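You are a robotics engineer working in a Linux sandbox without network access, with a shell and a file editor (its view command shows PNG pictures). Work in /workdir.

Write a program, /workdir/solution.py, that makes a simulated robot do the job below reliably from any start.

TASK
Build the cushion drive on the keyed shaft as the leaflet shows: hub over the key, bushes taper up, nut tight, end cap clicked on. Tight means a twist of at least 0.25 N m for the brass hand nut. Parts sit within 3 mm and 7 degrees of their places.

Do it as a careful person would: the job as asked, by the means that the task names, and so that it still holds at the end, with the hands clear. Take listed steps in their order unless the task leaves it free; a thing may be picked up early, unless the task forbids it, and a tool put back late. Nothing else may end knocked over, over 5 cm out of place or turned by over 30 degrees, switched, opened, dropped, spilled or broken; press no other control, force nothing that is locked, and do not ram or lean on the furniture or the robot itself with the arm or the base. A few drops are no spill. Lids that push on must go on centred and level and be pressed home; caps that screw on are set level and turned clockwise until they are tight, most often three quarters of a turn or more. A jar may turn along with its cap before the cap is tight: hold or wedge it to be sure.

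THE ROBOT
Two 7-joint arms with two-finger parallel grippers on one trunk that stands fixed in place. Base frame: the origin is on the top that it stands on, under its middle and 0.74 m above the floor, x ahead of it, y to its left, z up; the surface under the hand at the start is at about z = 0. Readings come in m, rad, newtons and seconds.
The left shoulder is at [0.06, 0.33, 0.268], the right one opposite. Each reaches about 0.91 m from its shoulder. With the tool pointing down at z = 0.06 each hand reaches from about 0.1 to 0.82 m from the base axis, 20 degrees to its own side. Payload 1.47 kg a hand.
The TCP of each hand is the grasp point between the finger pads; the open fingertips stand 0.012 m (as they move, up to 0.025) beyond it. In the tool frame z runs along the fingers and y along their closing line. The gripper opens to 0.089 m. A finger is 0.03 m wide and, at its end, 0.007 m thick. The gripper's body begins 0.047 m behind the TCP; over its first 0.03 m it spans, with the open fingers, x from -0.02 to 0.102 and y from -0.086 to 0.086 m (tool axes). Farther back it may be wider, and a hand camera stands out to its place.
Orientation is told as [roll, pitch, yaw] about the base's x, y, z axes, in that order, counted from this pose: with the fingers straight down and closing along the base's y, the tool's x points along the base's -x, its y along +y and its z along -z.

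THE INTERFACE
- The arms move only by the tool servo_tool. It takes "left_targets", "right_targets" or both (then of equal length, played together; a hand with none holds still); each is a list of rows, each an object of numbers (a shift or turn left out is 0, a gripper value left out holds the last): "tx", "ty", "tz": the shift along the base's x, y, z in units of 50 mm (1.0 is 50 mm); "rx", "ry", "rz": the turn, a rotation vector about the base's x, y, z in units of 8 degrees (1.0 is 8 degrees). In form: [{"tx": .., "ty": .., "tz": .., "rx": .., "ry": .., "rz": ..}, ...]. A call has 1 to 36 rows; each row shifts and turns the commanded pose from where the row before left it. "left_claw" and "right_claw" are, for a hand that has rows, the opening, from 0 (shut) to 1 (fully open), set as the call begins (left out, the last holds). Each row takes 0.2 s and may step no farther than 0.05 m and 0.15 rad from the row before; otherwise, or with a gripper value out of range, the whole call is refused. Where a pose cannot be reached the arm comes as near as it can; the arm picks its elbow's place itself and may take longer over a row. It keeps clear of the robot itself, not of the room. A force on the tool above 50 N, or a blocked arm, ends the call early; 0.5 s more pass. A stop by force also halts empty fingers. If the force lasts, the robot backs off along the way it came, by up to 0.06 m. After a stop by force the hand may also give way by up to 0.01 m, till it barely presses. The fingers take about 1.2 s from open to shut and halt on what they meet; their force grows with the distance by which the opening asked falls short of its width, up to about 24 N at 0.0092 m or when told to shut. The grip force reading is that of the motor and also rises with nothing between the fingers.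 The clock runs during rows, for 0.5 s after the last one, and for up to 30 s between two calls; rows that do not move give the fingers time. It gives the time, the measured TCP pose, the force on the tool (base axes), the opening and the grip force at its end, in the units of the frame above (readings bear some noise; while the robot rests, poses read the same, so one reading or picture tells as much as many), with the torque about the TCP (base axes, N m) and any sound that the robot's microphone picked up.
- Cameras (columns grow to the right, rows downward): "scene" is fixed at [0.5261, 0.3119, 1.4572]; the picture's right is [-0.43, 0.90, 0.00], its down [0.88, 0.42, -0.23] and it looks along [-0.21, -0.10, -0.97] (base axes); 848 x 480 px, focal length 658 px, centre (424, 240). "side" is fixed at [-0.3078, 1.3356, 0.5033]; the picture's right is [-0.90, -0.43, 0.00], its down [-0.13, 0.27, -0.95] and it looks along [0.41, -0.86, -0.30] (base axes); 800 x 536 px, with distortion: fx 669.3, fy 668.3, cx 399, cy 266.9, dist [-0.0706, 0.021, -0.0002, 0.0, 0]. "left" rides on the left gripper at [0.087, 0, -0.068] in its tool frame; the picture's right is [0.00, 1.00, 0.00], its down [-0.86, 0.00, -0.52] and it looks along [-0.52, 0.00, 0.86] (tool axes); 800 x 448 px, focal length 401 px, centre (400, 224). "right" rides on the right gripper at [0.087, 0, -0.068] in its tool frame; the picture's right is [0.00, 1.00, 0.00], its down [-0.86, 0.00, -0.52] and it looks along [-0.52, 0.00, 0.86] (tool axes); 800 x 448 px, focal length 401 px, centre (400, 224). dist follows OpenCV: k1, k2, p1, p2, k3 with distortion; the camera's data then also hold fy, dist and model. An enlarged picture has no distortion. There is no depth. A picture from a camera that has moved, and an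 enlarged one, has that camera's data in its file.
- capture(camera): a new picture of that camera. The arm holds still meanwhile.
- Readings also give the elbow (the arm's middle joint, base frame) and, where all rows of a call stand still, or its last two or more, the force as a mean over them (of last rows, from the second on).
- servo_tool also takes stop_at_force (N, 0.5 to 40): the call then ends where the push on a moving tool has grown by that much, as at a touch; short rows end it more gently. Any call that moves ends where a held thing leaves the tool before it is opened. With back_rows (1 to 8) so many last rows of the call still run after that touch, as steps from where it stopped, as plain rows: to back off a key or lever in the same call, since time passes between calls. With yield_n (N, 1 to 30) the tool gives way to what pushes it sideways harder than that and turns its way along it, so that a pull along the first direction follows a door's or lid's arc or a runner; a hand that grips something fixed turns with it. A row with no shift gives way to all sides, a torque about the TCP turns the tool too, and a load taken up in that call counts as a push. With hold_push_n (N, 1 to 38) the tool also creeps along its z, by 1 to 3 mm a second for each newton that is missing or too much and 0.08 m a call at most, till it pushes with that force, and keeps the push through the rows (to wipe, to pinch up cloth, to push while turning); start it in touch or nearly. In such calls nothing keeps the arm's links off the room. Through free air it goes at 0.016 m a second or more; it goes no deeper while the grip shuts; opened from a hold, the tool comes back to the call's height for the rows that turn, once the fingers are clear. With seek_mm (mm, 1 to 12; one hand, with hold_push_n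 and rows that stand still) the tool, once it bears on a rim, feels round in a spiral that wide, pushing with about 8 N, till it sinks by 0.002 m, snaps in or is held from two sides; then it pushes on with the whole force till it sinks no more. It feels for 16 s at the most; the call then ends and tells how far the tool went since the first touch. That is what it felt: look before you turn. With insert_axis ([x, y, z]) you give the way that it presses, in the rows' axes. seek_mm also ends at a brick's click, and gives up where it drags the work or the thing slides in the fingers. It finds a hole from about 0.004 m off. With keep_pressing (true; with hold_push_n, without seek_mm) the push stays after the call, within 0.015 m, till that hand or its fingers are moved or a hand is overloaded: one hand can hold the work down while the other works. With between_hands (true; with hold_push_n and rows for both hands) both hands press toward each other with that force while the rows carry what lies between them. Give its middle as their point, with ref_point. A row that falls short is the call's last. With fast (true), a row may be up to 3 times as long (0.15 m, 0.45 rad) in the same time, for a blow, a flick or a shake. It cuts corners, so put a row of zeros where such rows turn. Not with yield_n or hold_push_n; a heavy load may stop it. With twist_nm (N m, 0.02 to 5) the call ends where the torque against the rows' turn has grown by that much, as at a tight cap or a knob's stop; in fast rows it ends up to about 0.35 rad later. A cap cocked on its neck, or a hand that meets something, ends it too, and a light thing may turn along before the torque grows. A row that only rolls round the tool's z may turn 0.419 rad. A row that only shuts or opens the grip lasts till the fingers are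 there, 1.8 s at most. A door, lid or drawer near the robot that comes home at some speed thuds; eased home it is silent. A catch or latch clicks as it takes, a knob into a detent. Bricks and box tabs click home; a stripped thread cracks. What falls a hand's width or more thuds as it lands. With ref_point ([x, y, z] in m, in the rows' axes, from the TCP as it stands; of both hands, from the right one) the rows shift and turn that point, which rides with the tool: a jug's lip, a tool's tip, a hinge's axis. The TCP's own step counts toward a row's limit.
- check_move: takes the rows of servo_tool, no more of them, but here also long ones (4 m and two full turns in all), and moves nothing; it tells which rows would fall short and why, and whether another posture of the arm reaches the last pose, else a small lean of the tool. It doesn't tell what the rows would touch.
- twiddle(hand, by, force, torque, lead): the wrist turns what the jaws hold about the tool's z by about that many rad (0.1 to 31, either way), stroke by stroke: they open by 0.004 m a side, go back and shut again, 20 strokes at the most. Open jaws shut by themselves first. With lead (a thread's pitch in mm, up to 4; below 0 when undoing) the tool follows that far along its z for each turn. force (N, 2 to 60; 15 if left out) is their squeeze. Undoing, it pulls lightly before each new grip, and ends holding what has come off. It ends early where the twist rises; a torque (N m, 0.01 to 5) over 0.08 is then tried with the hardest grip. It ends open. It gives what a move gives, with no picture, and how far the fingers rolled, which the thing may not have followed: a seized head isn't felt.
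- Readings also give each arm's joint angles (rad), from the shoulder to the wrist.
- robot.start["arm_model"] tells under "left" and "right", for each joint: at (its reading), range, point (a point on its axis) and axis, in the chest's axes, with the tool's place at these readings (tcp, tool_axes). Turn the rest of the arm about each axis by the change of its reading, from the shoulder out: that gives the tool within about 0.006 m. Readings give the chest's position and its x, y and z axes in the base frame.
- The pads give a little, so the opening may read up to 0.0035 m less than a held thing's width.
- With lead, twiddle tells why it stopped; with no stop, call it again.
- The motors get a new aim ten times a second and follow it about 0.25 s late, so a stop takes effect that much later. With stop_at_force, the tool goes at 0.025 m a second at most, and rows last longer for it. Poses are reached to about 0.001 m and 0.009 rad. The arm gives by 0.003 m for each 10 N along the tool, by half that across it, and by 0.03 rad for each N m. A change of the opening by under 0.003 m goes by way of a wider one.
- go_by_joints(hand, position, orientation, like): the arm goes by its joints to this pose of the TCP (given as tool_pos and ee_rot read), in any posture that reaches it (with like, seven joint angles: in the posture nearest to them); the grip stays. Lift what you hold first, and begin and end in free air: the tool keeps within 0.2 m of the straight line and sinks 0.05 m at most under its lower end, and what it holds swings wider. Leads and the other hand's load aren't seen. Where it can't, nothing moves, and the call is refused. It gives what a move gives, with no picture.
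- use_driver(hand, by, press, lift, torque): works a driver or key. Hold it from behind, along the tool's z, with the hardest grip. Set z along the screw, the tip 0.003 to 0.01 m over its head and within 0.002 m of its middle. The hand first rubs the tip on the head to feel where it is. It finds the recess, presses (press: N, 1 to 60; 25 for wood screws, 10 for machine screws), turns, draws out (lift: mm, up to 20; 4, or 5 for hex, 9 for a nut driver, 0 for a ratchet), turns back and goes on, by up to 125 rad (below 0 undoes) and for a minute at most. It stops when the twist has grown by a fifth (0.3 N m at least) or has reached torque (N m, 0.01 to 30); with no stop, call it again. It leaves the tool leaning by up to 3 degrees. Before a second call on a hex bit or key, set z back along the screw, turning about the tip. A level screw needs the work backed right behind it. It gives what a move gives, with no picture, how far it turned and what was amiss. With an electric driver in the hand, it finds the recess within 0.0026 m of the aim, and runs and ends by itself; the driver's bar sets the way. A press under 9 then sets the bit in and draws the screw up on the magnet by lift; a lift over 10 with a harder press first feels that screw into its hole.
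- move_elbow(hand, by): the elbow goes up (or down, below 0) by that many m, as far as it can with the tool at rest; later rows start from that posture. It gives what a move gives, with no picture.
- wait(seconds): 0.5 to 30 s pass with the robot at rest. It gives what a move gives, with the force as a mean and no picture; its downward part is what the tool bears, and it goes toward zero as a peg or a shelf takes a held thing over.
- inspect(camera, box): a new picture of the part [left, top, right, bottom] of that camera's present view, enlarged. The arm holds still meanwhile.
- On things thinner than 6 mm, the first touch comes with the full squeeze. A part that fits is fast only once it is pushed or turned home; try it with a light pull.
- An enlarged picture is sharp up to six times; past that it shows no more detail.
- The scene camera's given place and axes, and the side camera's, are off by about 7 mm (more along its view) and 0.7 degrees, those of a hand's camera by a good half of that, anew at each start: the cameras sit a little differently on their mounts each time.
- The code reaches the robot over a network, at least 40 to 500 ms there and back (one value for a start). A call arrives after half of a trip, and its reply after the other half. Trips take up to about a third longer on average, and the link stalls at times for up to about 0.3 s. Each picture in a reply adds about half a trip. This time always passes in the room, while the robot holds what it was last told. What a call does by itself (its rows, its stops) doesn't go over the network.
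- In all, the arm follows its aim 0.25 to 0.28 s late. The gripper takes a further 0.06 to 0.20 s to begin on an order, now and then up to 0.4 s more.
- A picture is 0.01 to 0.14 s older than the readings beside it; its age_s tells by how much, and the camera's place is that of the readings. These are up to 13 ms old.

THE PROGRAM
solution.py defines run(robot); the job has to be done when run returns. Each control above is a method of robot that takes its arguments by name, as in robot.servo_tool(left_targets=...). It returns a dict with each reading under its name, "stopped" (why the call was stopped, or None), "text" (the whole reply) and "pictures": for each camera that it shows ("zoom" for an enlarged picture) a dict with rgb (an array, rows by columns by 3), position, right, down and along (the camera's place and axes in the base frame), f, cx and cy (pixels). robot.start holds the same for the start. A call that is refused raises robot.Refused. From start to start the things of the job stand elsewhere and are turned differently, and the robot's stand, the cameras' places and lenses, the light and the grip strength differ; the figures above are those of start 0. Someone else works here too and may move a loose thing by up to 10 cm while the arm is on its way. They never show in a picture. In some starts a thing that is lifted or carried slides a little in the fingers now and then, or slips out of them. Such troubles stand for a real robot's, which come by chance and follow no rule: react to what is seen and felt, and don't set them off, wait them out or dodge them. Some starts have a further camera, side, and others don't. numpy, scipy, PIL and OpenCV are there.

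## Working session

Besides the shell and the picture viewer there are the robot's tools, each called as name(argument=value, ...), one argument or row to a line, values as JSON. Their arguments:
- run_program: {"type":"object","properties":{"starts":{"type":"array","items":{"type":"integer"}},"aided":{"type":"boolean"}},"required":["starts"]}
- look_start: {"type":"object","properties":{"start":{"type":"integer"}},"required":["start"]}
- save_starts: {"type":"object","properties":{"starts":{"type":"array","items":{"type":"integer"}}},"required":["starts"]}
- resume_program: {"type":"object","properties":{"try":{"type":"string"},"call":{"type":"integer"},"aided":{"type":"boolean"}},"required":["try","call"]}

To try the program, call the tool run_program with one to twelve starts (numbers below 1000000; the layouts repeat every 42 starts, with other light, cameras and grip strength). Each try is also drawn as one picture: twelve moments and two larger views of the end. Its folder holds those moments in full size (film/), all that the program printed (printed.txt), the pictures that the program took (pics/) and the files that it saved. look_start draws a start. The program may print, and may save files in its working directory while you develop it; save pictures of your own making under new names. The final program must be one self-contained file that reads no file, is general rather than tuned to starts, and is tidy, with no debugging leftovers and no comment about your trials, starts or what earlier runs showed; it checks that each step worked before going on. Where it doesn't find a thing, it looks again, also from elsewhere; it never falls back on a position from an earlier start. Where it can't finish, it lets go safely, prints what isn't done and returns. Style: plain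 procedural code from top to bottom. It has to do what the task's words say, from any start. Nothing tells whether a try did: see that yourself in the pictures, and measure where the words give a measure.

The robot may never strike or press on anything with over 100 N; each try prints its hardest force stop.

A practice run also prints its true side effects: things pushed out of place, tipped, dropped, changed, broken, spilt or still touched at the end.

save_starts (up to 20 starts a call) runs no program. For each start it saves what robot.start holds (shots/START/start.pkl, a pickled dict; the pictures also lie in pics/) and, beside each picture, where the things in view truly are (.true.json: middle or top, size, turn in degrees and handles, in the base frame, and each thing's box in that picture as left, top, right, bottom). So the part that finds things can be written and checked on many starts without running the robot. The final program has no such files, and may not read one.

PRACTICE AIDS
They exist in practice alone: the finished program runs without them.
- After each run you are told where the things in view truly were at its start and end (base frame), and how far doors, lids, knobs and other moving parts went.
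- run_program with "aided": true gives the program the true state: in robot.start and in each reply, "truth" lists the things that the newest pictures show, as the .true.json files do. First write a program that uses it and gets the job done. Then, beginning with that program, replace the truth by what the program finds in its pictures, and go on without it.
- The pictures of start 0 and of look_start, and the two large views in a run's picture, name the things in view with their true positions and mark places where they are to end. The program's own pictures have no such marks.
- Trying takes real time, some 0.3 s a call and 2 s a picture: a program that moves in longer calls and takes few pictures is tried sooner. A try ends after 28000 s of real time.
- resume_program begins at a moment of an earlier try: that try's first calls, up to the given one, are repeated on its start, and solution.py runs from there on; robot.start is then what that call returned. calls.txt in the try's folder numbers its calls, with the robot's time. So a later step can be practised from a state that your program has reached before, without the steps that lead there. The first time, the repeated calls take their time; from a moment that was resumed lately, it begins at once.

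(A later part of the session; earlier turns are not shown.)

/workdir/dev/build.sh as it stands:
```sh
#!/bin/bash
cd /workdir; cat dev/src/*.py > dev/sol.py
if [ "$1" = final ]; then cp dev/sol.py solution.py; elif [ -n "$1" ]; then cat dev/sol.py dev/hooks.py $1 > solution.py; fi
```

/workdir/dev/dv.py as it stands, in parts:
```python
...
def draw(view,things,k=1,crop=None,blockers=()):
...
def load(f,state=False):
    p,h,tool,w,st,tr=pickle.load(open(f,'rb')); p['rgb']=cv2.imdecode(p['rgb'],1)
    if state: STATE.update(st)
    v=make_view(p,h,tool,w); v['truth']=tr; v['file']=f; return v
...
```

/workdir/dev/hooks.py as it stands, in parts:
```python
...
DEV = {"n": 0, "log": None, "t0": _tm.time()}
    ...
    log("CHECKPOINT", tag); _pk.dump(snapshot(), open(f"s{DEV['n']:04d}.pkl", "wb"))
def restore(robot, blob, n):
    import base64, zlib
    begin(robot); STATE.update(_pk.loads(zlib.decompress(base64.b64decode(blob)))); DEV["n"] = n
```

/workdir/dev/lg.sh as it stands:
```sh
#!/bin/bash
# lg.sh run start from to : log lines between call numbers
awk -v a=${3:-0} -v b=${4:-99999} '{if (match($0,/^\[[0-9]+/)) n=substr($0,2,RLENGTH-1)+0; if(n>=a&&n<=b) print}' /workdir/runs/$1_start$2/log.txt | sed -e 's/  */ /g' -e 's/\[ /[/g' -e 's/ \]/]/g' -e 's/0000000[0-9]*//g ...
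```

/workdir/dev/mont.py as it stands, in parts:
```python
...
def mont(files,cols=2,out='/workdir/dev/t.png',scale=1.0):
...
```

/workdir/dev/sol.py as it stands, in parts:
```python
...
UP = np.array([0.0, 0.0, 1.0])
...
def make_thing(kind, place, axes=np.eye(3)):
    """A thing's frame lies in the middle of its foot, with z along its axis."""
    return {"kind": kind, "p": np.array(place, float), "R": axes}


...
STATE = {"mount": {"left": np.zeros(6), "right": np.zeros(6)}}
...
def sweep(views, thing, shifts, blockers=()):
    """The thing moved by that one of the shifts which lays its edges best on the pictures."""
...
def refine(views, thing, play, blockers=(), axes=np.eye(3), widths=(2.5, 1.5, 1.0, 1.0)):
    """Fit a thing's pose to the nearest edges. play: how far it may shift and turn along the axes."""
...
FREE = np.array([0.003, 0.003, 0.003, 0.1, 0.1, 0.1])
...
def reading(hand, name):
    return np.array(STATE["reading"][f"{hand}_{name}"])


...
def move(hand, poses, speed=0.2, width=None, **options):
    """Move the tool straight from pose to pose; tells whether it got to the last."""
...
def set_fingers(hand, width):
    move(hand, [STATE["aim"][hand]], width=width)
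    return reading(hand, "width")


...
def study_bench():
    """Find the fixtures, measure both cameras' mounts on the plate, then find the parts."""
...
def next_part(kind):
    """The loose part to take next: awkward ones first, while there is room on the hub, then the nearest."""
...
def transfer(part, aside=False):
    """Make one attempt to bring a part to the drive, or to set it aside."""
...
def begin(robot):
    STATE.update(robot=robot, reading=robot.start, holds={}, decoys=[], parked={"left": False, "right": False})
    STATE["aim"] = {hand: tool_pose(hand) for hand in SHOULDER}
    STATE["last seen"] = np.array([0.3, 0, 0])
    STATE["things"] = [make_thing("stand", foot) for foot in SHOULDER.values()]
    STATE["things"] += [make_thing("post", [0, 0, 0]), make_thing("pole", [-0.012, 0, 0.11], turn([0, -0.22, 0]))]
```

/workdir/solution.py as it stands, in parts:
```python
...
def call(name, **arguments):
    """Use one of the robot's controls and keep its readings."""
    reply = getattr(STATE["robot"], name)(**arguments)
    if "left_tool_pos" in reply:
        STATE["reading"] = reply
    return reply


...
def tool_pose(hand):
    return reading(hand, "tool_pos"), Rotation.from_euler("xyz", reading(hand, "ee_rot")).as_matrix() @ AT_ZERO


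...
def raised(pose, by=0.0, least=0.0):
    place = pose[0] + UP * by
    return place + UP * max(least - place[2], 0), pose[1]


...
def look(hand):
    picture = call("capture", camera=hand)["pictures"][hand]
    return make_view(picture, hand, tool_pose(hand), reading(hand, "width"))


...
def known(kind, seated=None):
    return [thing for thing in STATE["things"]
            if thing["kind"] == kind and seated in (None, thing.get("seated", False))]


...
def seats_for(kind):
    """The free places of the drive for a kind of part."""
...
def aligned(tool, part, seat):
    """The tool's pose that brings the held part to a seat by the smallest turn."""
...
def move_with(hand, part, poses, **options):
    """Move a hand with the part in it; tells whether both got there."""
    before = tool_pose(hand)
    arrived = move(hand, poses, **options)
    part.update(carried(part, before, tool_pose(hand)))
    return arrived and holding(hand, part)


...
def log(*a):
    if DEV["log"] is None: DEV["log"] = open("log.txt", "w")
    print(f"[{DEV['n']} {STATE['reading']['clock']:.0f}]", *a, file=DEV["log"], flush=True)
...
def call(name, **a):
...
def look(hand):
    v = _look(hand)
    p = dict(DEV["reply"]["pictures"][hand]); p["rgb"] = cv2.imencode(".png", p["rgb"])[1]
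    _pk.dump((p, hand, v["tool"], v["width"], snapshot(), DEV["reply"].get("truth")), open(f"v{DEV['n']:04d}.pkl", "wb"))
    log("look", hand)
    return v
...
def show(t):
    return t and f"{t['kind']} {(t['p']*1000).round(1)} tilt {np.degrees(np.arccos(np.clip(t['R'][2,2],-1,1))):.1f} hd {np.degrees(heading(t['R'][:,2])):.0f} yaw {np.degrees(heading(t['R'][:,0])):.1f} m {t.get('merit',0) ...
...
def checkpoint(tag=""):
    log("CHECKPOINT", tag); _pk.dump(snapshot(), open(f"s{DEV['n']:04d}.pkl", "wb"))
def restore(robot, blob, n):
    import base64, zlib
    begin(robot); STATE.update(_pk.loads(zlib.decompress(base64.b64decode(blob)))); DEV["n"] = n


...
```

View /workdir/dev/t.png

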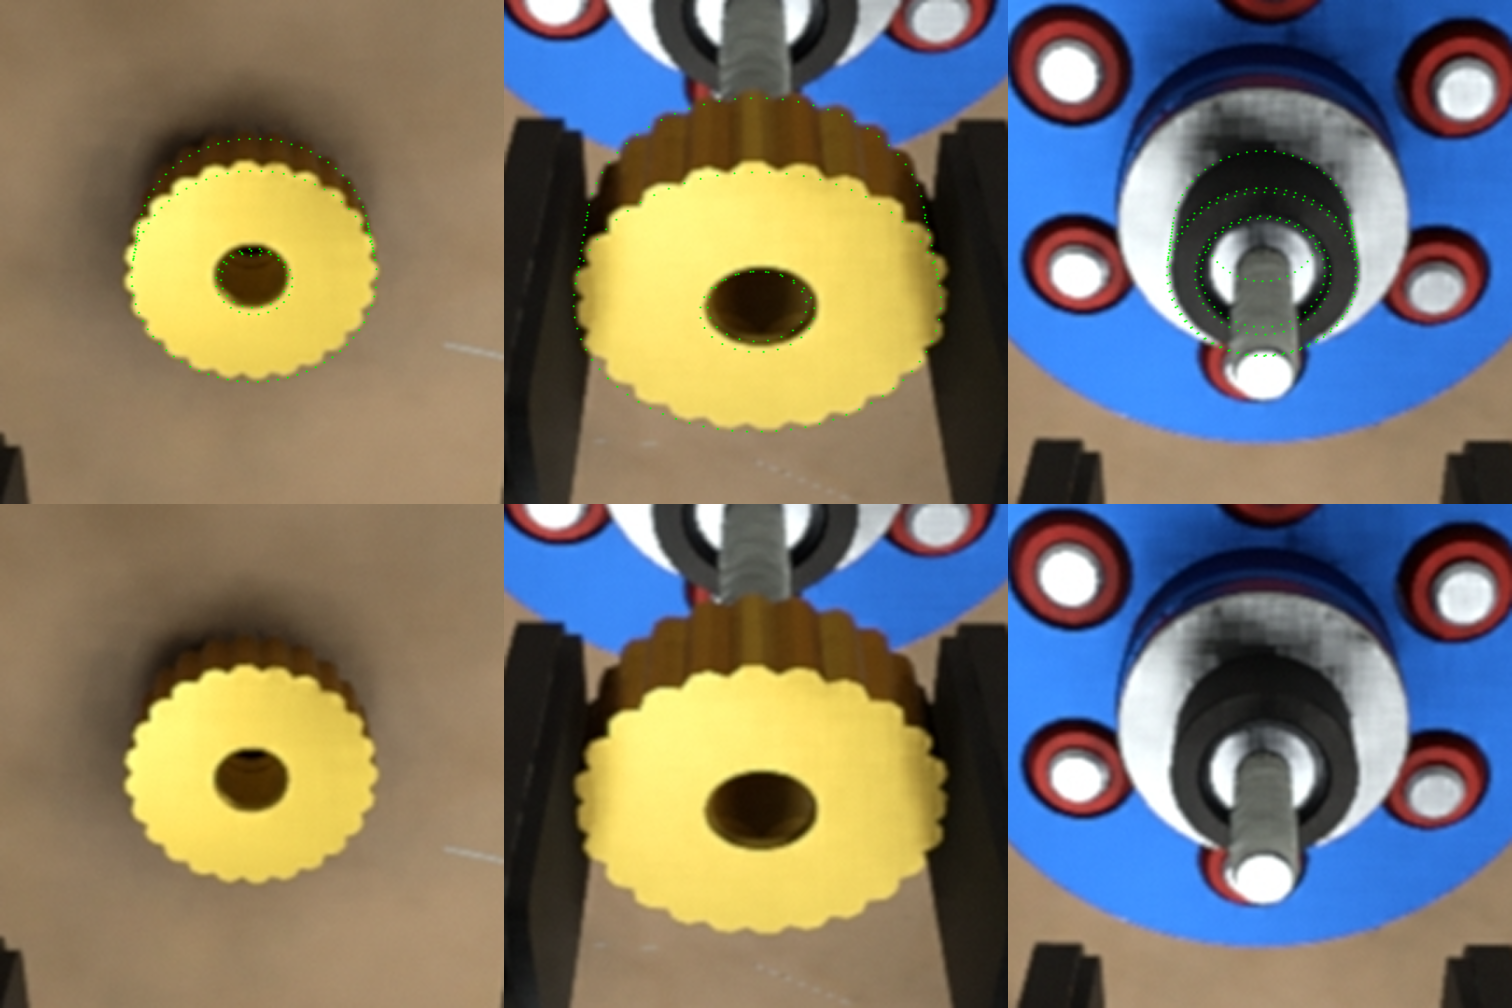

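```bash
cd /workdir; cat dev/dims.py dev/mont.py; python3 dev/mont.py 2 0.9 runs/007_start0/nut1.png runs/007_start0/nut2.png runs/007_start0/cap1.png runs/007_start0/cap2.png; ls runs/007_start0 | tail -22
```

```text
from dv import *
STATE['mount']=pickle.load(open('/workdir/runs/009_start0/state.pkl','rb'))['mount']; STATE['mount']['left']=np.load('/workdir/dev/m_left0.npy'); print(STATE['mount'])
def V(n,h):
    p,r=pickle.load(open(f'/workdir/runs/007_start0/{n}.pkl','rb')); return oldview(p,r,h)
def V5(n):
    p,r=pickle.load(open(f'/workdir/runs/005_start0/{n}.pkl','rb')); return oldview(p,r,'left')
sets={'pin':('left',[.355,.5],0),'bush':('left',[.369,.349],0),'sleeve':('left',[.396,.6],0),'cap':('left',[.5613,.4029],0),'spacer':('right',[.4875,-.096],0),'nut':('right',[.399,-.066],0),'pulley':('right',[.219,-.032],13),'washer':('right',[.135,-.203],0),'hub':('left',[.107,.191],-137),'shaft':('left',[.2993,.1503],0)}
ims=[]
for kind in sys.argv[1:]:
    h,xy,yaw=sets[kind]
    vs=[V5('hub0'),V5('hub1'),V('hub2',h)] if kind=='hub' else [V(n,h) for n in['shafttop0','shaftlow0','shaftside0','shaft5']] if kind=='shaft' else [V(kind+'1',h)]+([V(kind+'2',h)] if kind!='washer' else [])
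    best=None
    for y in ([yaw,yaw+30] if kind in HOLES else [yaw]):
        t=make_thing(kind,[*xy,0],turn(UP*np.radians(y)))
        if kind!='shaft':
            t=sweep(vs,t,grid(.003,.0003,np.eye(3)) if len(vs)>1 else grid(.003,.0002))
            t=refine(vs,t,np.array([.003,.003,.003 if len(vs)>1 else 0,0,0,.05]),widths=(3,3,2,2,1.5))
        sc=match(vs,t)
        if best is None or sc.mean()>best[0].mean(): best=(sc,t)
    sc,t=best
    print(kind,t['p'],np.degrees(heading(t['R'][:,0])),sc)
    ims+=[draw(v,[t]) for v in vs]
    rings=[(r,z,np.zeros((1,3))) for r,z in OUTLINE[kind] if r>0]
    if kind in HOLES:
        a,c,f=HOLES[kind]; C=level(HOLE_ANGLES)*HOLE_CIRCLE; rings+=[(a+c,f,C),(a,f-c,C)]
    for r,z,C in rings:
        res=[]
        E=np.vstack([ring(r,z,c) for c in C]); P=E[:,:3]@t['R'].T+t['p']; T=E[:,3:]@t['R'].T; N=np.cross(T,UP)
        d=np.stack(np.meshgrid(np.arange(-.7,.71,.05),np.arange(-.7,.71,.05)),-1).reshape(-1,2); tot=0;n=0
        for v in vs:
            s=visible(v,P,[t]); 
            if s.sum()<3: continue
            px=project(v,P[s]); al=unit(project(v,P[s]+T[s]*1e-4)-px); nn=al[:,::-1]*[1,-1]
            e=edge_strength(v,project(v,P[s]+d[:,None,:1]*MM*N[s]+d[:,None,1:]*MM*UP),nn); tot=tot+e.sum(1); n+=s.sum()
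        if n: print('   ',(r,z),'->',np.round(d[tot.argmax()]+[r,z+t['p'][2]/MM*0],2),'score',round(tot.max()/n,2),n)
mont(ims,3,out='/workdir/dev/t1.png',scale=.65)
import cv2,sys,numpy as np
def mont(files,cols=2,out='/workdir/dev/t.png',scale=1.0):
    ims=[cv2.imread(f) if isinstance(f,str) else f for f in files]
    ims=[i for i in ims if i is not None]
    if scale!=1: ims=[cv2.resize(i,None,fx=scale,fy=scale,interpolation=cv2.INTER_AREA) for i in ims]
    h=max(i.shape[0] for i in ims); w=max(i.shape[1] for i in ims)
    rows=(len(ims)+cols-1)//cols
    m=np.zeros((h*rows,w*cols,3),np.uint8)
    for k,i in enumerate(ims): m[k//cols*h:k//cols*h+i.shape[0],k%cols*w:k%cols*w+i.shape[1]]=i
    cv2.imwrite(out,m)
if __name__=='__main__':
    mont(sys.argv[3:],int(sys.argv[1]),scale=float(sys.argv[2]))
shaft4.png
shaft5.pkl
shaft5.png
shaft6.pkl
shaft6.png
shaftlow0.pkl
shaftlow0.png
shaftside0.pkl
shaftside0.png
shafttop0.pkl
shafttop0.png
sleeve1.pkl
sleeve1.png
sleeve2.pkl
sleeve2.png
solution.py
spacer1.pkl
spacer1.png
spacer2.pkl
spacer2.png
washer1.pkl
washer1.png
```

View /workdir/dev/t.png

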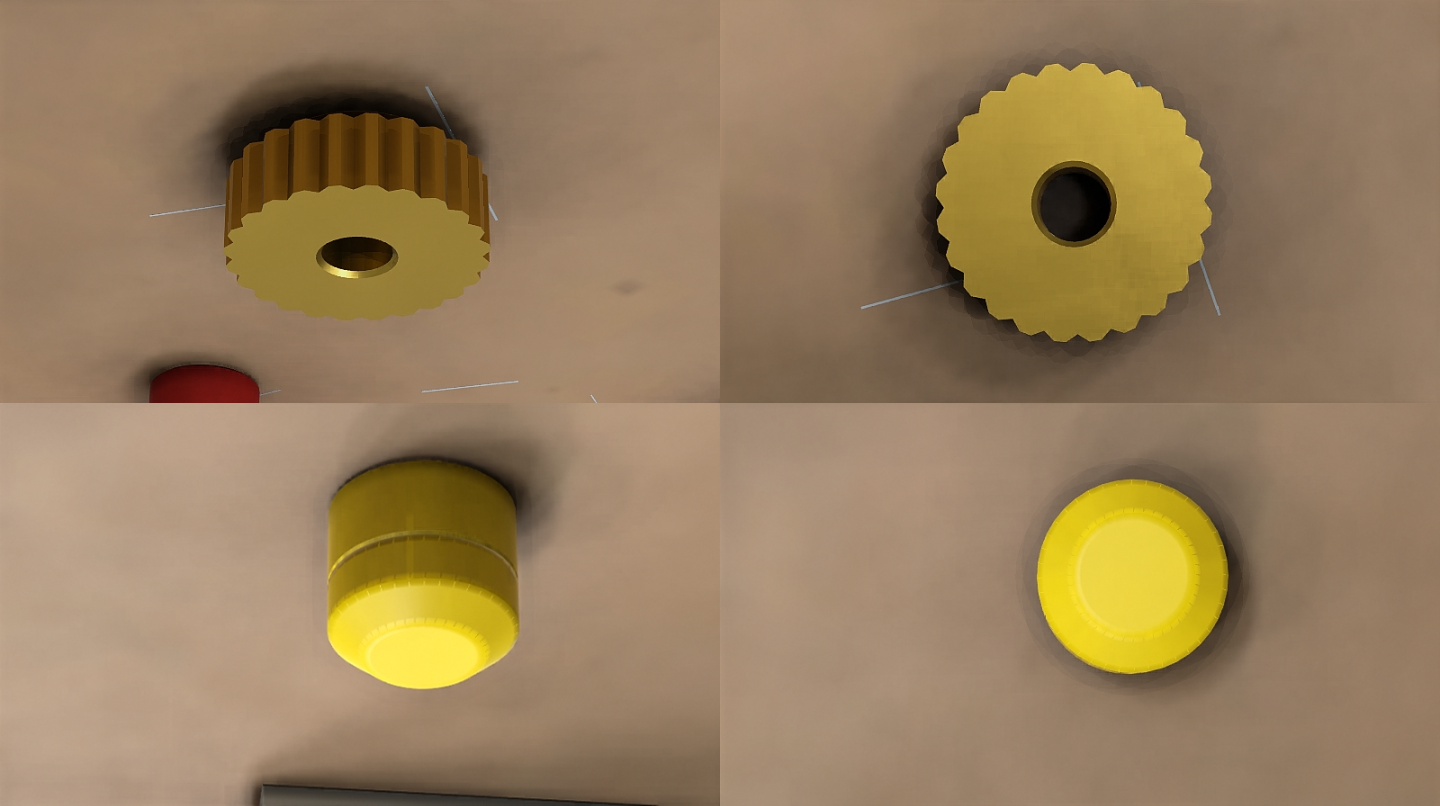

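```bash
cd /workdir/dev; ./build.sh; python3 dims.py nut spacer cap washer 2>&1 | tail -50; ls ../runs/00[1-6]_start0 | grep -i -E "leaf|png" | head -40
```

```text
{'left': array([-0.0005,  0.0007, -0.0021,  0.003 ,  0.0042,  0.0017]), 'right': array([ 0.0011, -0.0021, -0.0039, -0.0047, -0.0012, -0.0007])}
nut [ 0.4    -0.0686  0.    ] 3.817154620233918e-09 [0.4156 0.4569]
    (5.3, 0) -> [5.45 0.7 ] score 0.61 19
    (12, 0) -> [11.3 -0.1] score 0.34 15
    (19.5, 6) -> [19.4   5.85] score 0.42 36
    (19.5, 18) -> [19.7 18.1] score 0.39 144
    (6.1, 18) -> [ 5.4 17.3] score 0.65 48
    (5.3, 17.2) -> [ 5.3 17.1] score 0.69 40
spacer [ 0.488  -0.098  -0.0001] -1.507789091155473e-09 [0.3754 0.5391]
    (10.3, 0) -> [10.45 -0.55] score 0.42 41
    (14.6, 0) -> [15.25  0.45] score 0.47 19
    (15.9, 1.4) -> [16.2  1.8] score 0.47 31
    (15.9, 16.5) -> [15.85 16.5 ] score 0.56 114
    (15.4, 17) -> [15.9  16.55] score 0.56 122
    (11.2, 17) -> [11.2 17. ] score 0.42 88
    (10.3, 16) -> [10.25 16.  ] score 0.43 77
cap [ 0.5613  0.4031 -0.    ] -1.7837004202509771e-06 [0.6824 0.7355]
    (9.5, 0) -> [ 9.45 -0.1 ] score 0.77 33
    (9.5, 13.5) -> [ 9.5 13.5] score 0.79 70
    (5.6, 16.7) -> [ 5.55 16.75] score 0.4 44
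washer [ 0.1345 -0.2039  0.    ] -1.9183922847434987e-08 [0.5501]
    (10.3, 0) -> [10.9   0.25] score 0.39 15
    (26, 0) -> [26.3  -0.25] score 0.4 35
    (26, 7.4) -> [26.05  7.5 ] score 0.69 72
    (25.4, 8) -> [26.05  7.5 ] score 0.69 72
    (11.3, 8) -> [11.3  8. ] score 0.57 45
    (10.3, 7) -> [10.25  7.  ] score 0.72 35
film.png
leaf.pkl
leaf.png
leaf0.pkl
leaf0.png
leaf1.pkl
leaf1.png
leaf2.pkl
leaf2.png
leaf3.pkl
leaf3.png
film.png
hub0.png
hub1.png
hub2.png
shaft0.png
shaft1.png
shaft2.png
shaft3.png
shaft4.png
shaft5.png
shaft6.png
shaft7.png
shaftside0.png
shaftside1.png
film.png
```

```bash
cd /workdir; ls runs/*/leaf*.png; python3 dev/mont.py 2 0.9 $(ls runs/*/leaf[0-3].png)
```

```text
runs/004_start0/leaf.png
runs/004_start0/leaf0.png
runs/004_start0/leaf1.png
runs/004_start0/leaf2.png
runs/004_start0/leaf3.png
```

View /workdir/dev/t.png

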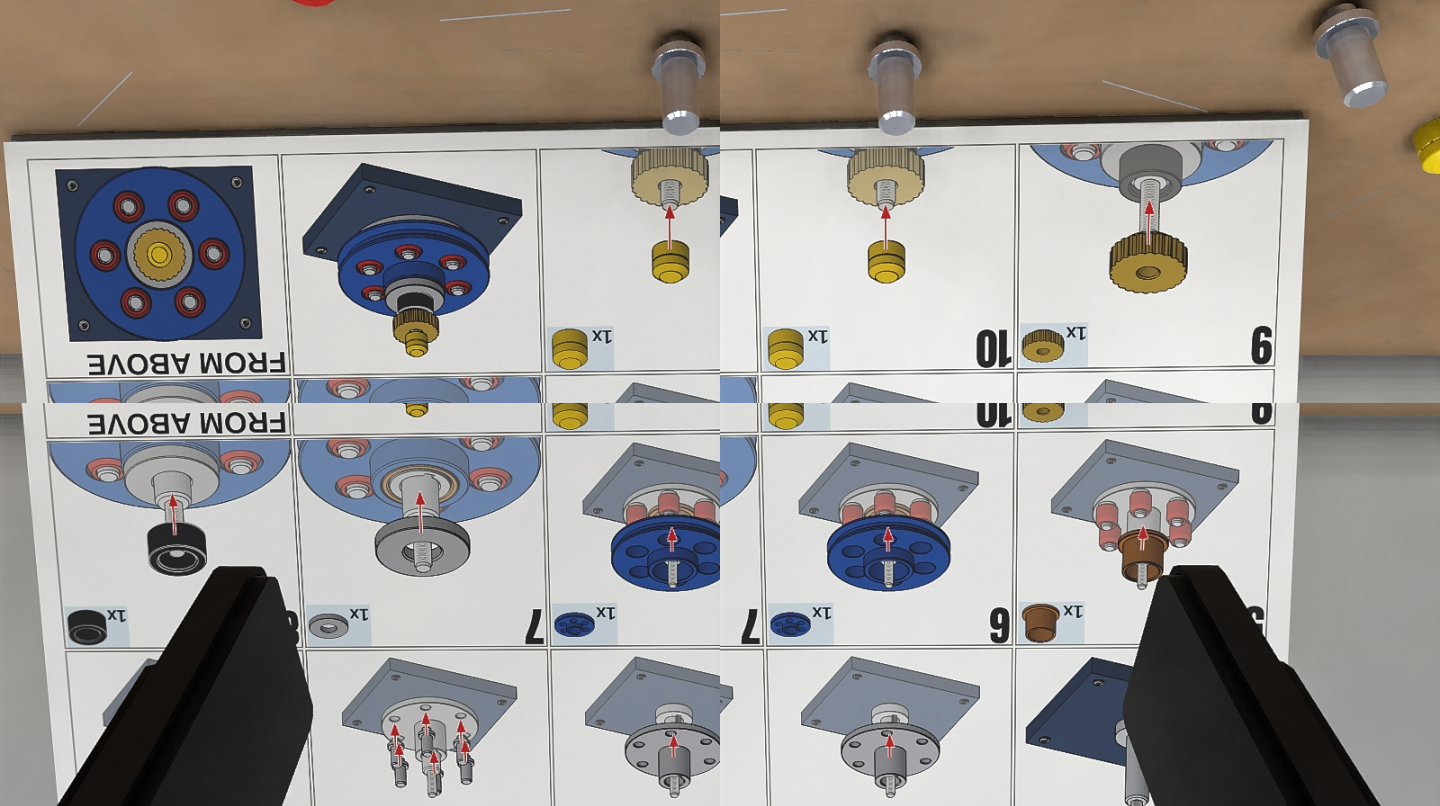

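```bash
cd /workdir/dev; cat > mkres.py <<'E'
#!/usr/bin/env python3
"""mkres.py prog.py RUN:START:N ... : dev solution whose run() can restore any of these checkpoints (picked by clock)"""
import sys,pickle,zlib,base64,subprocess,re
blobs={}
for a in sys.argv[2:]:
    run,start,n=a.split(':'); d=f'/workdir/runs/{run}_start{start}'
    import glob,os
    f=f'{d}/s{int(n):04d}.pkl'
    if os.path.exists(f): st=pickle.load(open(f,'rb'))
    else: st=pickle.load(open(f'{d}/v{int(n):04d}.pkl','rb'))[4]
    t=[float(l.split()[1]) for l in open(d+'/calls.txt') if l.split()[0]==n][0]
    blobs[t]=(base64.b64encode(zlib.compress(pickle.dumps(st))).decode(),int(n))
src=open(sys.argv[1]).read()
open('/tmp/res.py','w').write(f"\n\nBLOBS = {blobs!r}\ndef resume(robot):\n    t = robot.start.get('clock') or float(re.search(r'clock: ([\\d.]+)', robot.start['text'])[1])\n    restore(robot, *BLOBS[min(BLOBS, key=lambda c: abs(c - t))])\n"+src)
subprocess.run(['/workdir/dev/build.sh','/tmp/res.py'])
E
chmod +x mkres.py
cat > p_nut1.py <<'E'


def run(robot):
    print(sorted(robot.start))
    resume(robot)
    hand = "right"
    nut = known("nut")[0]
    seat = seats_for("nut")[0]
    seat["p"][2] = 0.126
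    goal = aligned(tool_pose(hand), nut, seat)
    log("goal", goal[0], "shaft", known("shaft")[0]["p"])
    move_with(hand, nut, [raised(goal, 0.006)], speed=0.05)
    move_with(hand, nut, [raised(goal, -0.008)], stop_at_force=4)
    log(show(nut)); look(hand); checkpoint("on")
    r = call("twiddle", hand=hand, by=6.3, force=15, torque=0.3, lead=1.5); print(r["text"])
    look(hand); checkpoint("t1")
    r = call("twiddle", hand=hand, by=31, force=15, torque=0.3, lead=1.5); print(r["text"])
    look(hand); checkpoint("t2")
E
./mkres.py p_nut1.py 013:5:339 2>&1 | tail -1; ./mkres.py p_nut1.py 013:5:340; grep -n "arm_model" /workdir/solution.py | cut -c1-150
```

```text
FileNotFoundError: [Errno 2] No such file or directory: '/workdir/runs/013_start5/v0339.pkl'
682:    model, chest = STATE["robot"].start["arm_model"][hand], np.array(STATE["reading"]["chest position"])
695:    low, high = np.array(STATE["robot"].start["arm_model"][hand]["range"]).T
```

```bash
cd /workdir/dev; python3 - <<'E'
import re
s=open('hooks.py').read()
s=s[:s.index('def restore(')]+'''def restore(robot, blob, n):
    import base64, zlib
    st = _pk.loads(zlib.decompress(base64.b64decode(blob)))
    r = robot.wait(seconds=0.5)
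    model = robot.start.get("arm_model") or st.get("arm_model")
    robot.start.update({k: v for k, v in r.items() if k != "pictures"}, arm_model=model)
    st.pop("arm_model", None)
    begin(robot); STATE.update(st); DEV["n"] = n + 1
'''
open('hooks.py','w').write(s)
s=open('mkres.py').read()
s=s.replace("    t=[float","    st['arm_model']=pickle.load(open(f'/workdir/shots/{int(start)%42}/start.pkl','rb'))['arm_model']\n    t=[float")
s=s.replace("""t = robot.start.get('clock') or float(re.search(r'clock: ([\\\\d.]+)', robot.start['text'])[1])""","t = robot.start.get('clock') or list(BLOBS)[0]")
open('mkres.py','w').write(s)
E
grep -n "t = robot" mkres.py | cut -c1-200; ./mkres.py p_nut1.py 013:5:340
```

```text
15:open('/tmp/res.py','w').write(f"\n\nBLOBS = {blobs!r}\ndef resume(robot):\n    t = robot.start.get('clock') or list(BLOBS)[0]\n    restore(robot, *BLOBS[min(BLOBS, key=lambda c: abs(c - t))])\n"+sr
```

resume_program(
  try="013_start5",
  call=340,
  aided=true,
)

```text
start 5: the program ran to its end; ended at 725 s after 8 calls; force stops 0; side effects: drive nut is still touched; picture: runs/014_start5/film.png
truly, at the start (base frame, m): small steel hub middle [0.132, 0.07, 0.023], turned -88.0 degrees; drive pin middle [0.213, 0.208, 0.018], turned -67.0 degrees; red rubber bush middle [0.329, 0.126, 0.011], turned -48.0 degrees; drive pin middle [0.342, 0.447, 0.018], turned -41.0 degrees; red rubber bush middle [0.39, 0.004, 0.011], turned 109.0 degrees; drive pin middle [0.214, 0.147, 0.018], turned -94.0 degrees; red rubber bush middle [0.403, 0.083, 0.011], turned 37.0 degrees; drive pin middle [0.173, 0.191, 0.018], turned -38.0 degrees; red rubber bush middle [0.336, 0.029, 0.011], turned -55.0 degrees; drive pin middle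 [0.3, 0.229, 0.018], turned 6.0 degrees; red rubber bush middle [0.121, -0.146, 0.011], turned -70.0 degrees; drive pin middle [0.431, 0.136, 0.018], turned 150.0 degrees; red rubber bush middle [0.029, -0.202, 0.011], turned 103.0 degrees; bronze bearing sleeve middle [0.429, 0.235, 0.019], turned -140.0 degrees; blue pulley middle [0.245, -0.18, 0.016], turned -70.0 degrees; thick steel washer middle [0.285, -0.333, 0.004], turned -32.0 degrees
truly, at the end (base frame, m): small steel hub middle [0.25, 0.0, 0.051], turned -90.0 degrees; drive pin middle [0.25, -0.042, 0.046], turned -88.0 degrees; red rubber bush middle [0.214, 0.022, 0.051], turned -38.0 degrees; drive pin middle [0.286, 0.021, 0.046], turned -123.0 degrees; red rubber bush middle [0.226, -0.035, 0.047], turned -64.0 degrees; drive pin middle [0.25, 0.042, 0.046], turned -100.0 degrees; red rubber bush middle [0.25, -0.042, 0.051], turned -13.0 degrees; drive pin middle [0.286, -0.021, 0.046], turned -43.0 degrees; red rubber bush middle [0.286, -0.021, 0.051], turned -53.0 degrees; drive pin middle [0.213, -0.021, 0.046], turned -29.0 degrees; red rubber bush middle [0.25, 0.042, 0.051], turned -50.0 degrees; drive pin middle [0.213, 0.021, 0.046], turned 117.0 degrees; red rubber bush middle [0.286, 0.021, 0.051], turned 59.0 degrees; bronze bearing sleeve middle [0.25, 0.0, 0.055], turned 174.0 degrees; blue pulley middle [0.25, 0.001, 0.072], turned -32.0 degrees; thick steel washer middle [0.25, 0.0, 0.092], turned 28.0 degrees
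['arm_model', 'chest axes', 'chest position', 'clock', 'left_ee_rot', 'left_elbow', 'left_force', 'left_gripper_force', 'left_joint angles', 'left_moment', 'left_tool_pos', 'left_width', 'pictures', 'right_ee_rot', 'right_elbow', 'right_force', 'right_gripper_force', 'right_joint angles', 'right_moment', 'right_tool_pos', 'right_width', 'stopped', 'taken', 'text', 'truth']
clock: 668.2
left_tool_pos: [0.0591, 0.7691, 0.4198]
left_ee_rot: [-0.001, 0.0, -1.571]
left_force: [-0.3, 0.5, 0.5]
left_mean force: [-0.05, 0.14, 0.09]
left_moment: [-0.02, -0.03, 0.02]
left_width: 0.0887
left_gripper_force: 0.1
left_joint angles: [-1.511, -0.086, -0.056, 1.583, -0.007, 1.644, 0.003]
left_elbow: [0.0585, 0.355, 0.5663]
right_tool_pos: [0.2498, 0.0001, 0.1473]
right_ee_rot: [0.003, 0.016, -2.643]
right_force: [0.3, -0.3, -0.8]
right_mean force: [-0.09, 0.16, -0.13]
right_moment: [0.0, -0.02, 0.01]
right_width: 0.0595
right_gripper_force: 0.2
right_joint angles: [0.372, -0.244, 0.674, 2.494, 0.19, 0.834, 0.407]
right_elbow: [0.0199, -0.3121, 0.5619]
chest position: [-0.0, 0.0001, 0.2681]
chest axes: [[1.0, 0.0, 0.0], [0.0, 1.0, 0.0], [0.0, 0.0, 1.0]]
fingers rolled: 6.301
strokes: 4
clock: 724.6
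left_tool_pos: [0.0592, 0.7691, 0.4198]
left_ee_rot: [-0.001, 0.0, -1.571]
left_force: [0.0, -0.6, 0.0]
left_mean force: [-0.14, -0.16, 0.16]
left_moment: [0.01, 0.01, 0.0]
left_width: 0.0887
left_gripper_force: 0.2
left_joint angles: [-1.51, -0.086, -0.058, 1.583, -0.007, 1.644, 0.003]
left_elbow: [0.0585, 0.355, 0.5663]
right_tool_pos: [0.2509, -0.0068, 0.1547]
right_ee_rot: [-0.004, 0.014, -2.48]
right_force: [-0.4, 0.6, 1.0]
right_mean force: [0.24, -0.13, 0.35]
right_moment: [0.0, 0.01, 0.0]
right_width: 0.0
right_gripper_force: 23.0
right_joint angles: [0.391, -0.278, 0.635, 2.503, 0.215, 0.862, 0.208]
right_elbow: [0.0133, -0.3184, 0.5592]
chest position: [-0.0, 0.0001, 0.2681]
chest axes: [[1.0, 0.0, 0.0], [0.0, 1.0, 0.0], [0.0, 0.0, 1.0]]
fingers rolled: 12.392
strokes: 5
stopped: the grip shut on nothing
```

```bash
cd /workdir; W=230 dev/lg.sh 014 5 | cut -c1-260; cat > dev/vm.py <<'E'
from dv import *
run,start=sys.argv[1:3]; ns=sys.argv[3:] or [f[-8:-4] for f in sorted(glob.glob(f'/workdir/runs/{run}_start{start}/v*.pkl'))][-6:]
ims=[]
for n in ns:
    im=load(f'/workdir/runs/{run}_start{start}/v{int(n):04d}.pkl')['rgb'][:,:,::-1].copy(); cv2.putText(im,str(n),(5,25),0,.8,(0,255,0),2); ims.append(im)
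mont(ims,2 if len(ims)<5 else 3,scale=.9 if len(ims)<5 else .65)
E
cd dev; python3 vm.py 014 5
```

```text
[341 635] goal [0.2496 0.0002 0.1541] shaft [0.2502 0. -0.]
[342 636] move right [0.25 0. 0.16] ok err [0.1 -0.2 0.1] [-1. -2. -0.] F [-0.1 0.7 -2.1] w 0.0399 {'speed': 0.05}
[343 638] servo_tool stopped: stopped in row 1 (right hand): the force on the tool changed by as much as was asked []
[343 638] move right [0.25 0. 0.146] ok err [0.6 0.3 1.4] [-1. -2. -0.] F [0.6 0.8 -1.2] w 0.0399 {'saf': 4}
[343 638] nut [250.9 0.3 119.4] tilt 0.1 hd 157 yaw 52.3 m 0.66
[344 638] look right
[344 638] CHECKPOINT on
[345 668] twiddle {'hand': 'right', 'by': 6.3, 'force': 15, 'torque': 0.3, 'lead': 1.5} None
[345 668] twiddle stopped: [('fingers rolled', 6.301), ('strokes', 4)]
[346 668] look right
[346 668] CHECKPOINT t1
[347 725] twiddle {'hand': 'right', 'by': 31, 'force': 15, 'torque': 0.3, 'lead': 1.5} the grip shut on nothing
[347 725] twiddle stopped: the grip shut on nothing [('fingers rolled', 12.392), ('strokes', 5)]
[348 725] look right
[348 725] CHECKPOINT t2
```

View /workdir/dev/t.png

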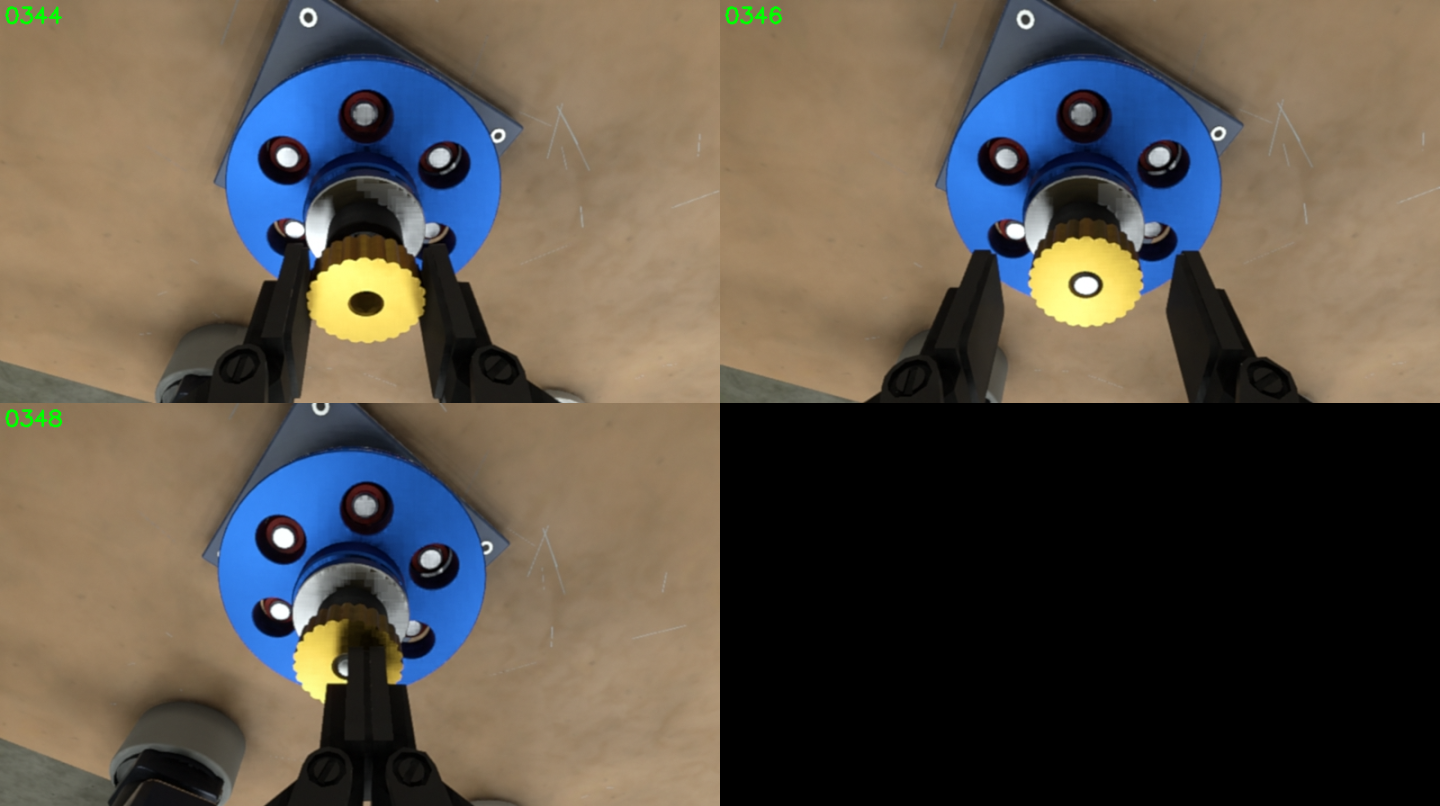

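```bash
cd /workdir/dev; cat > tnut1.py <<'E'
from dv import *
ims=[]
for n in (344,346,348):
    v=load(f'/workdir/runs/014_start5/v{n:04d}.pkl',True)
    sh=known('shaft')[0]
    nut=make_thing('nut',sh['p']+UP*.115)
    zs=np.arange(-.012,.012,.0002)[:,None]*UP
    t=sweep([v],nut,zs); t2=refine([v],t,FREE)
    print(n,show(t),show(t2),v['tool'][0],v['width'])
    ims.append(draw(v,[t2],k=4,crop=80))
mont(ims,3,scale=.8)
print(pickle.load(open('/workdir/shots/5/start.pkl','rb'))['arm_model']['right']['range'])
E
python3 tnut1.py
```

```text
344 nut [250.2   0.  118.4] tilt 0.0 hd 0 yaw 0.0 m 0.00 nut [250.2   0.5 118.6] tilt 0.4 hd -79 yaw 0.0 m 0.00 [0.2502 0.0005 0.1475] 0.0399
346 nut [250.2   0.  109. ] tilt 0.0 hd 0 yaw 0.0 m 0.00 nut [251.3   0.4 111.2] tilt 1.8 hd 59 yaw -0.0 m 0.00 [0.2498 0.0001 0.1473] 0.0595
348 nut [250.2   0.  108.8] tilt 0.0 hd 0 yaw 0.0 m 0.00 nut [250.4   0.3 111.2] tilt 4.2 hd 46 yaw -0.1 m 0.00 [ 0.2509 -0.0068  0.1547] 0.0
[[-3.05433, 3.05433], [-2.02458, 2.05949], [-3.05433, 3.05433], [-0.05236, 3.15905], [-3.05433, 3.05433], [-1.65806, 3.10669], [-3.05433, 3.05433]]
```

View /workdir/dev/t.png

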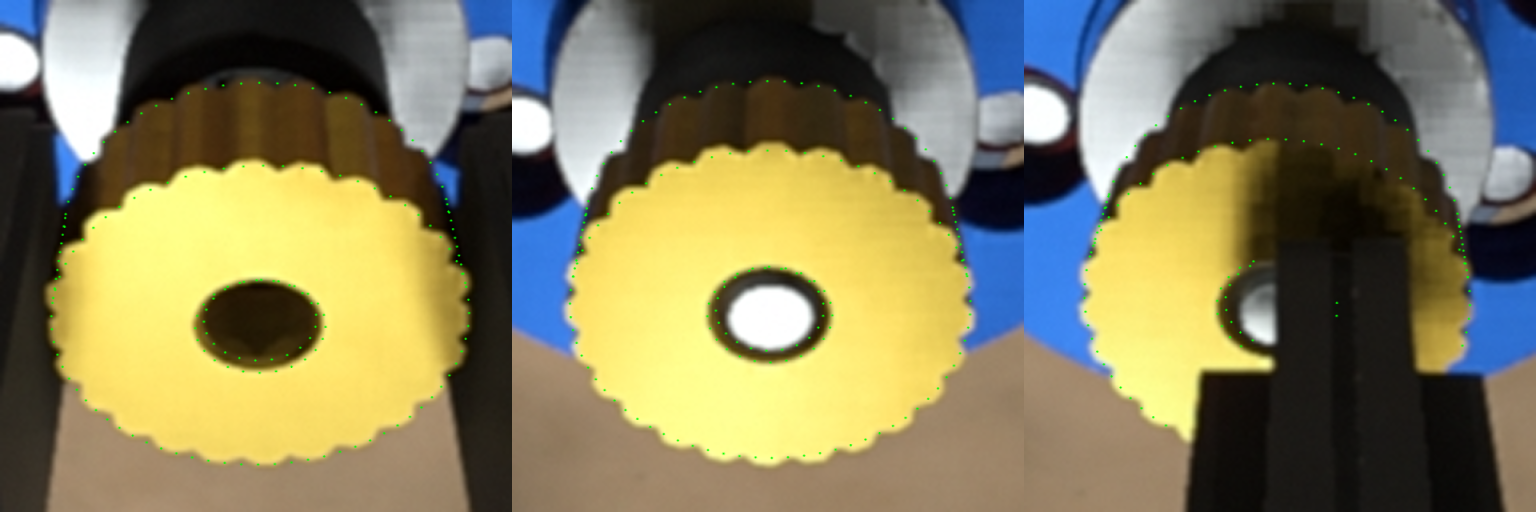

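```bash
cd /workdir/dev; cat > p_nut2.py <<'E'


def nut_z(hand):
    v = look(hand)
    t = sweep([v], make_thing("nut", known("shaft")[0]["p"] + UP * 0.11), np.arange(-.02, .02, .0002)[:, None] * UP)
    log("NOTE nut z", show(t), "|", show(refine([v], t, FREE)))
    return t["p"][2]


def run(robot):
    begin(robot)
    study_bench()
    try:
        for kind in ("hub", "washer", "spacer", "nut"):
            for _ in range(3):
                if not known(kind, True):
                    checkpoint(kind)
                    part = next_part(kind)
                    if part: transfer(part)
    except RuntimeError as e:
        print("stopped at", kind, e); checkpoint("stop")
    hand = "left" if STATE["parked"]["right"] else "right"
    nut = known("nut")[0]
    seat = seats_for("nut")[0]
    goal = aligned(tool_pose(hand), nut, seat)
    move_with(hand, nut, [raised(goal, 0.033)], speed=0.05)
    for f in (4, 8):
        move_with(hand, nut, [raised(goal, -0.003)], stop_at_force=f)
        log("NOTE", show(nut))
    nut_z(hand); checkpoint("on")
    set_fingers(hand, 0.048)
    z = nut_z(hand); checkpoint("free")
    move(hand, [(known("shaft")[0]["p"] + UP * (z + 0.0275), goal[1])], speed=0.05)
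    for _ in range(3):
        r = call("twiddle", hand=hand, by=9.4, force=15, torque=0.3, lead=1.5)
        log("NOTE", tool_pose(hand)[0], reading(hand, "moment"), r["text"].split("chest axes")[1].split("\n", 1)[1])
        nut_z(hand); checkpoint("t")
        if r["stopped"]: break
E
./build.sh /workdir/dev/p_nut2.py
```

```text
(no output)
```

run_program(
  starts=[5,0],
  aided=true,
)

```text
start 5: the program ran to its end; ended at 366 s after 122 calls; force stops 0; side effects: none; picture: runs/015_start5/film.png
truly, at the start (base frame, m): small steel hub middle [0.132, 0.07, 0.023], turned -88.0 degrees; drive pin middle [0.213, 0.208, 0.018], turned -67.0 degrees; red rubber bush middle [0.329, 0.126, 0.011], turned -48.0 degrees; drive pin middle [0.342, 0.447, 0.018], turned -41.0 degrees; red rubber bush middle [0.39, 0.004, 0.011], turned 109.0 degrees; drive pin middle [0.214, 0.147, 0.018], turned -94.0 degrees; red rubber bush middle [0.403, 0.083, 0.011], turned 37.0 degrees; drive pin middle [0.173, 0.191, 0.018], turned -38.0 degrees; red rubber bush middle [0.336, 0.029, 0.011], turned -55.0 degrees; drive pin middle [0.3, 0.229, 0.018], turned 6.0 degrees; red rubber bush middle [0.121, -0.146, 0.011], turned -70.0 degrees; drive pin middle [0.431, 0.136, 0.018], turned 150.0 degrees; red rubber bush middle [0.029, -0.202, 0.011], turned 103.0 degrees; bronze bearing sleeve middle [0.429, 0.235, 0.019], turned -140.0 degrees; blue pulley middle [0.245, -0.18, 0.016], turned -70.0 degrees; thick steel washer middle [0.285, -0.333, 0.004], turned -32.0 degrees
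truly, at the end (base frame, m): small steel hub middle [0.25, 0.0, 0.051], turned -90.0 degrees; drive pin middle [0.213, 0.208, 0.018], turned -67.0 degrees; red rubber bush middle [0.329, 0.126, 0.011], turned -48.0 degrees; drive pin middle [0.342, 0.447, 0.018], turned -41.0 degrees; red rubber bush middle [0.39, 0.004, 0.011], turned 109.0 degrees; drive pin middle [0.214, 0.147, 0.018], turned -94.0 degrees; red rubber bush middle [0.403, 0.083, 0.011], turned 37.0 degrees; drive pin middle [0.173, 0.191, 0.018], turned -38.0 degrees; red rubber bush middle [0.336, 0.029, 0.011], turned -55.0 degrees; drive pin middle [0.3, 0.229, 0.018], turned 6.0 degrees; red rubber bush middle [0.121, -0.146, 0.011], turned -70.0 degrees; drive pin middle [0.431, 0.136, 0.018], turned 150.0 degrees; red rubber bush middle [0.029, -0.202, 0.011], turned 103.0 degrees; bronze bearing sleeve middle [0.429, 0.235, 0.019], turned -140.0 degrees; blue pulley middle [0.245, -0.18, 0.016], turned -70.0 degrees; thick steel washer middle [0.25, 0.0, 0.079], turned 29.0 degrees
stopped at nut nut

start 0: the program ran to its end; ended at 360 s after 119 calls; force stops 0; side effects: none; picture: runs/015_start0/film.png
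truly, at the start (base frame, m): small steel hub middle [0.107, 0.191, 0.023], turned -137.0 degrees; drive pin middle [0.414, 0.071, 0.018], turned 148.0 degrees; red rubber bush middle [0.369, 0.349, 0.011], turned 19.0 degrees; drive pin middle [0.504, 0.329, 0.018], turned -37.0 degrees; red rubber bush middle [0.376, 0.015, 0.011], turned 22.0 degrees; drive pin middle [0.355, 0.5, 0.018], turned 110.0 degrees; red rubber bush middle [0.474, 0.075, 0.011], turned 148.0 degrees; drive pin middle [0.096, 0.41, 0.018], turned -54.0 degrees; red rubber bush middle [0.19, 0.081, 0.011], turned 65.0 degrees; drive pin middle [0.23, 0.557, 0.018], turned -100.0 degrees; red rubber bush middle [0.292, 0.304, 0.011], turned 107.0 degrees; drive pin middle [0.518, 0.184, 0.018], turned -168.0 degrees; red rubber bush middle [0.352, -0.177, 0.011], turned -124.0 degrees; bronze bearing sleeve middle [0.396, 0.6, 0.019], turned 110.0 degrees; blue pulley middle [0.219, -0.032, 0.016], turned 13.0 degrees; thick steel washer middle [0.136, -0.204, 0.004], turned 18.0 degrees
truly, at the end (base frame, m): small steel hub middle [0.3, 0.15, 0.051], turned -89.0 degrees; drive pin middle [0.414, 0.071, 0.018], turned 148.0 degrees; red rubber bush middle [0.369, 0.349, 0.011], turned 19.0 degrees; drive pin middle [0.504, 0.329, 0.018], turned -37.0 degrees; red rubber bush middle [0.376, 0.015, 0.011], turned 22.0 degrees; drive pin middle [0.355, 0.5, 0.018], turned 110.0 degrees; red rubber bush middle [0.474, 0.075, 0.011], turned 148.0 degrees; drive pin middle [0.096, 0.41, 0.018], turned -54.0 degrees; red rubber bush middle [0.19, 0.081, 0.011], turned 65.0 degrees; drive pin middle [0.23, 0.557, 0.018], turned -100.0 degrees; red rubber bush middle [0.292, 0.304,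 0.011], turned 107.0 degrees; drive pin middle [0.518, 0.184, 0.018], turned -168.0 degrees; red rubber bush middle [0.352, -0.177, 0.011], turned -124.0 degrees; bronze bearing sleeve middle [0.396, 0.6, 0.019], turned 110.0 degrees; blue pulley middle [0.219, -0.032, 0.016], turned 13.0 degrees; thick steel washer middle [0.3, 0.15, 0.079], turned 141.0 degrees
stopped at nut nut
```

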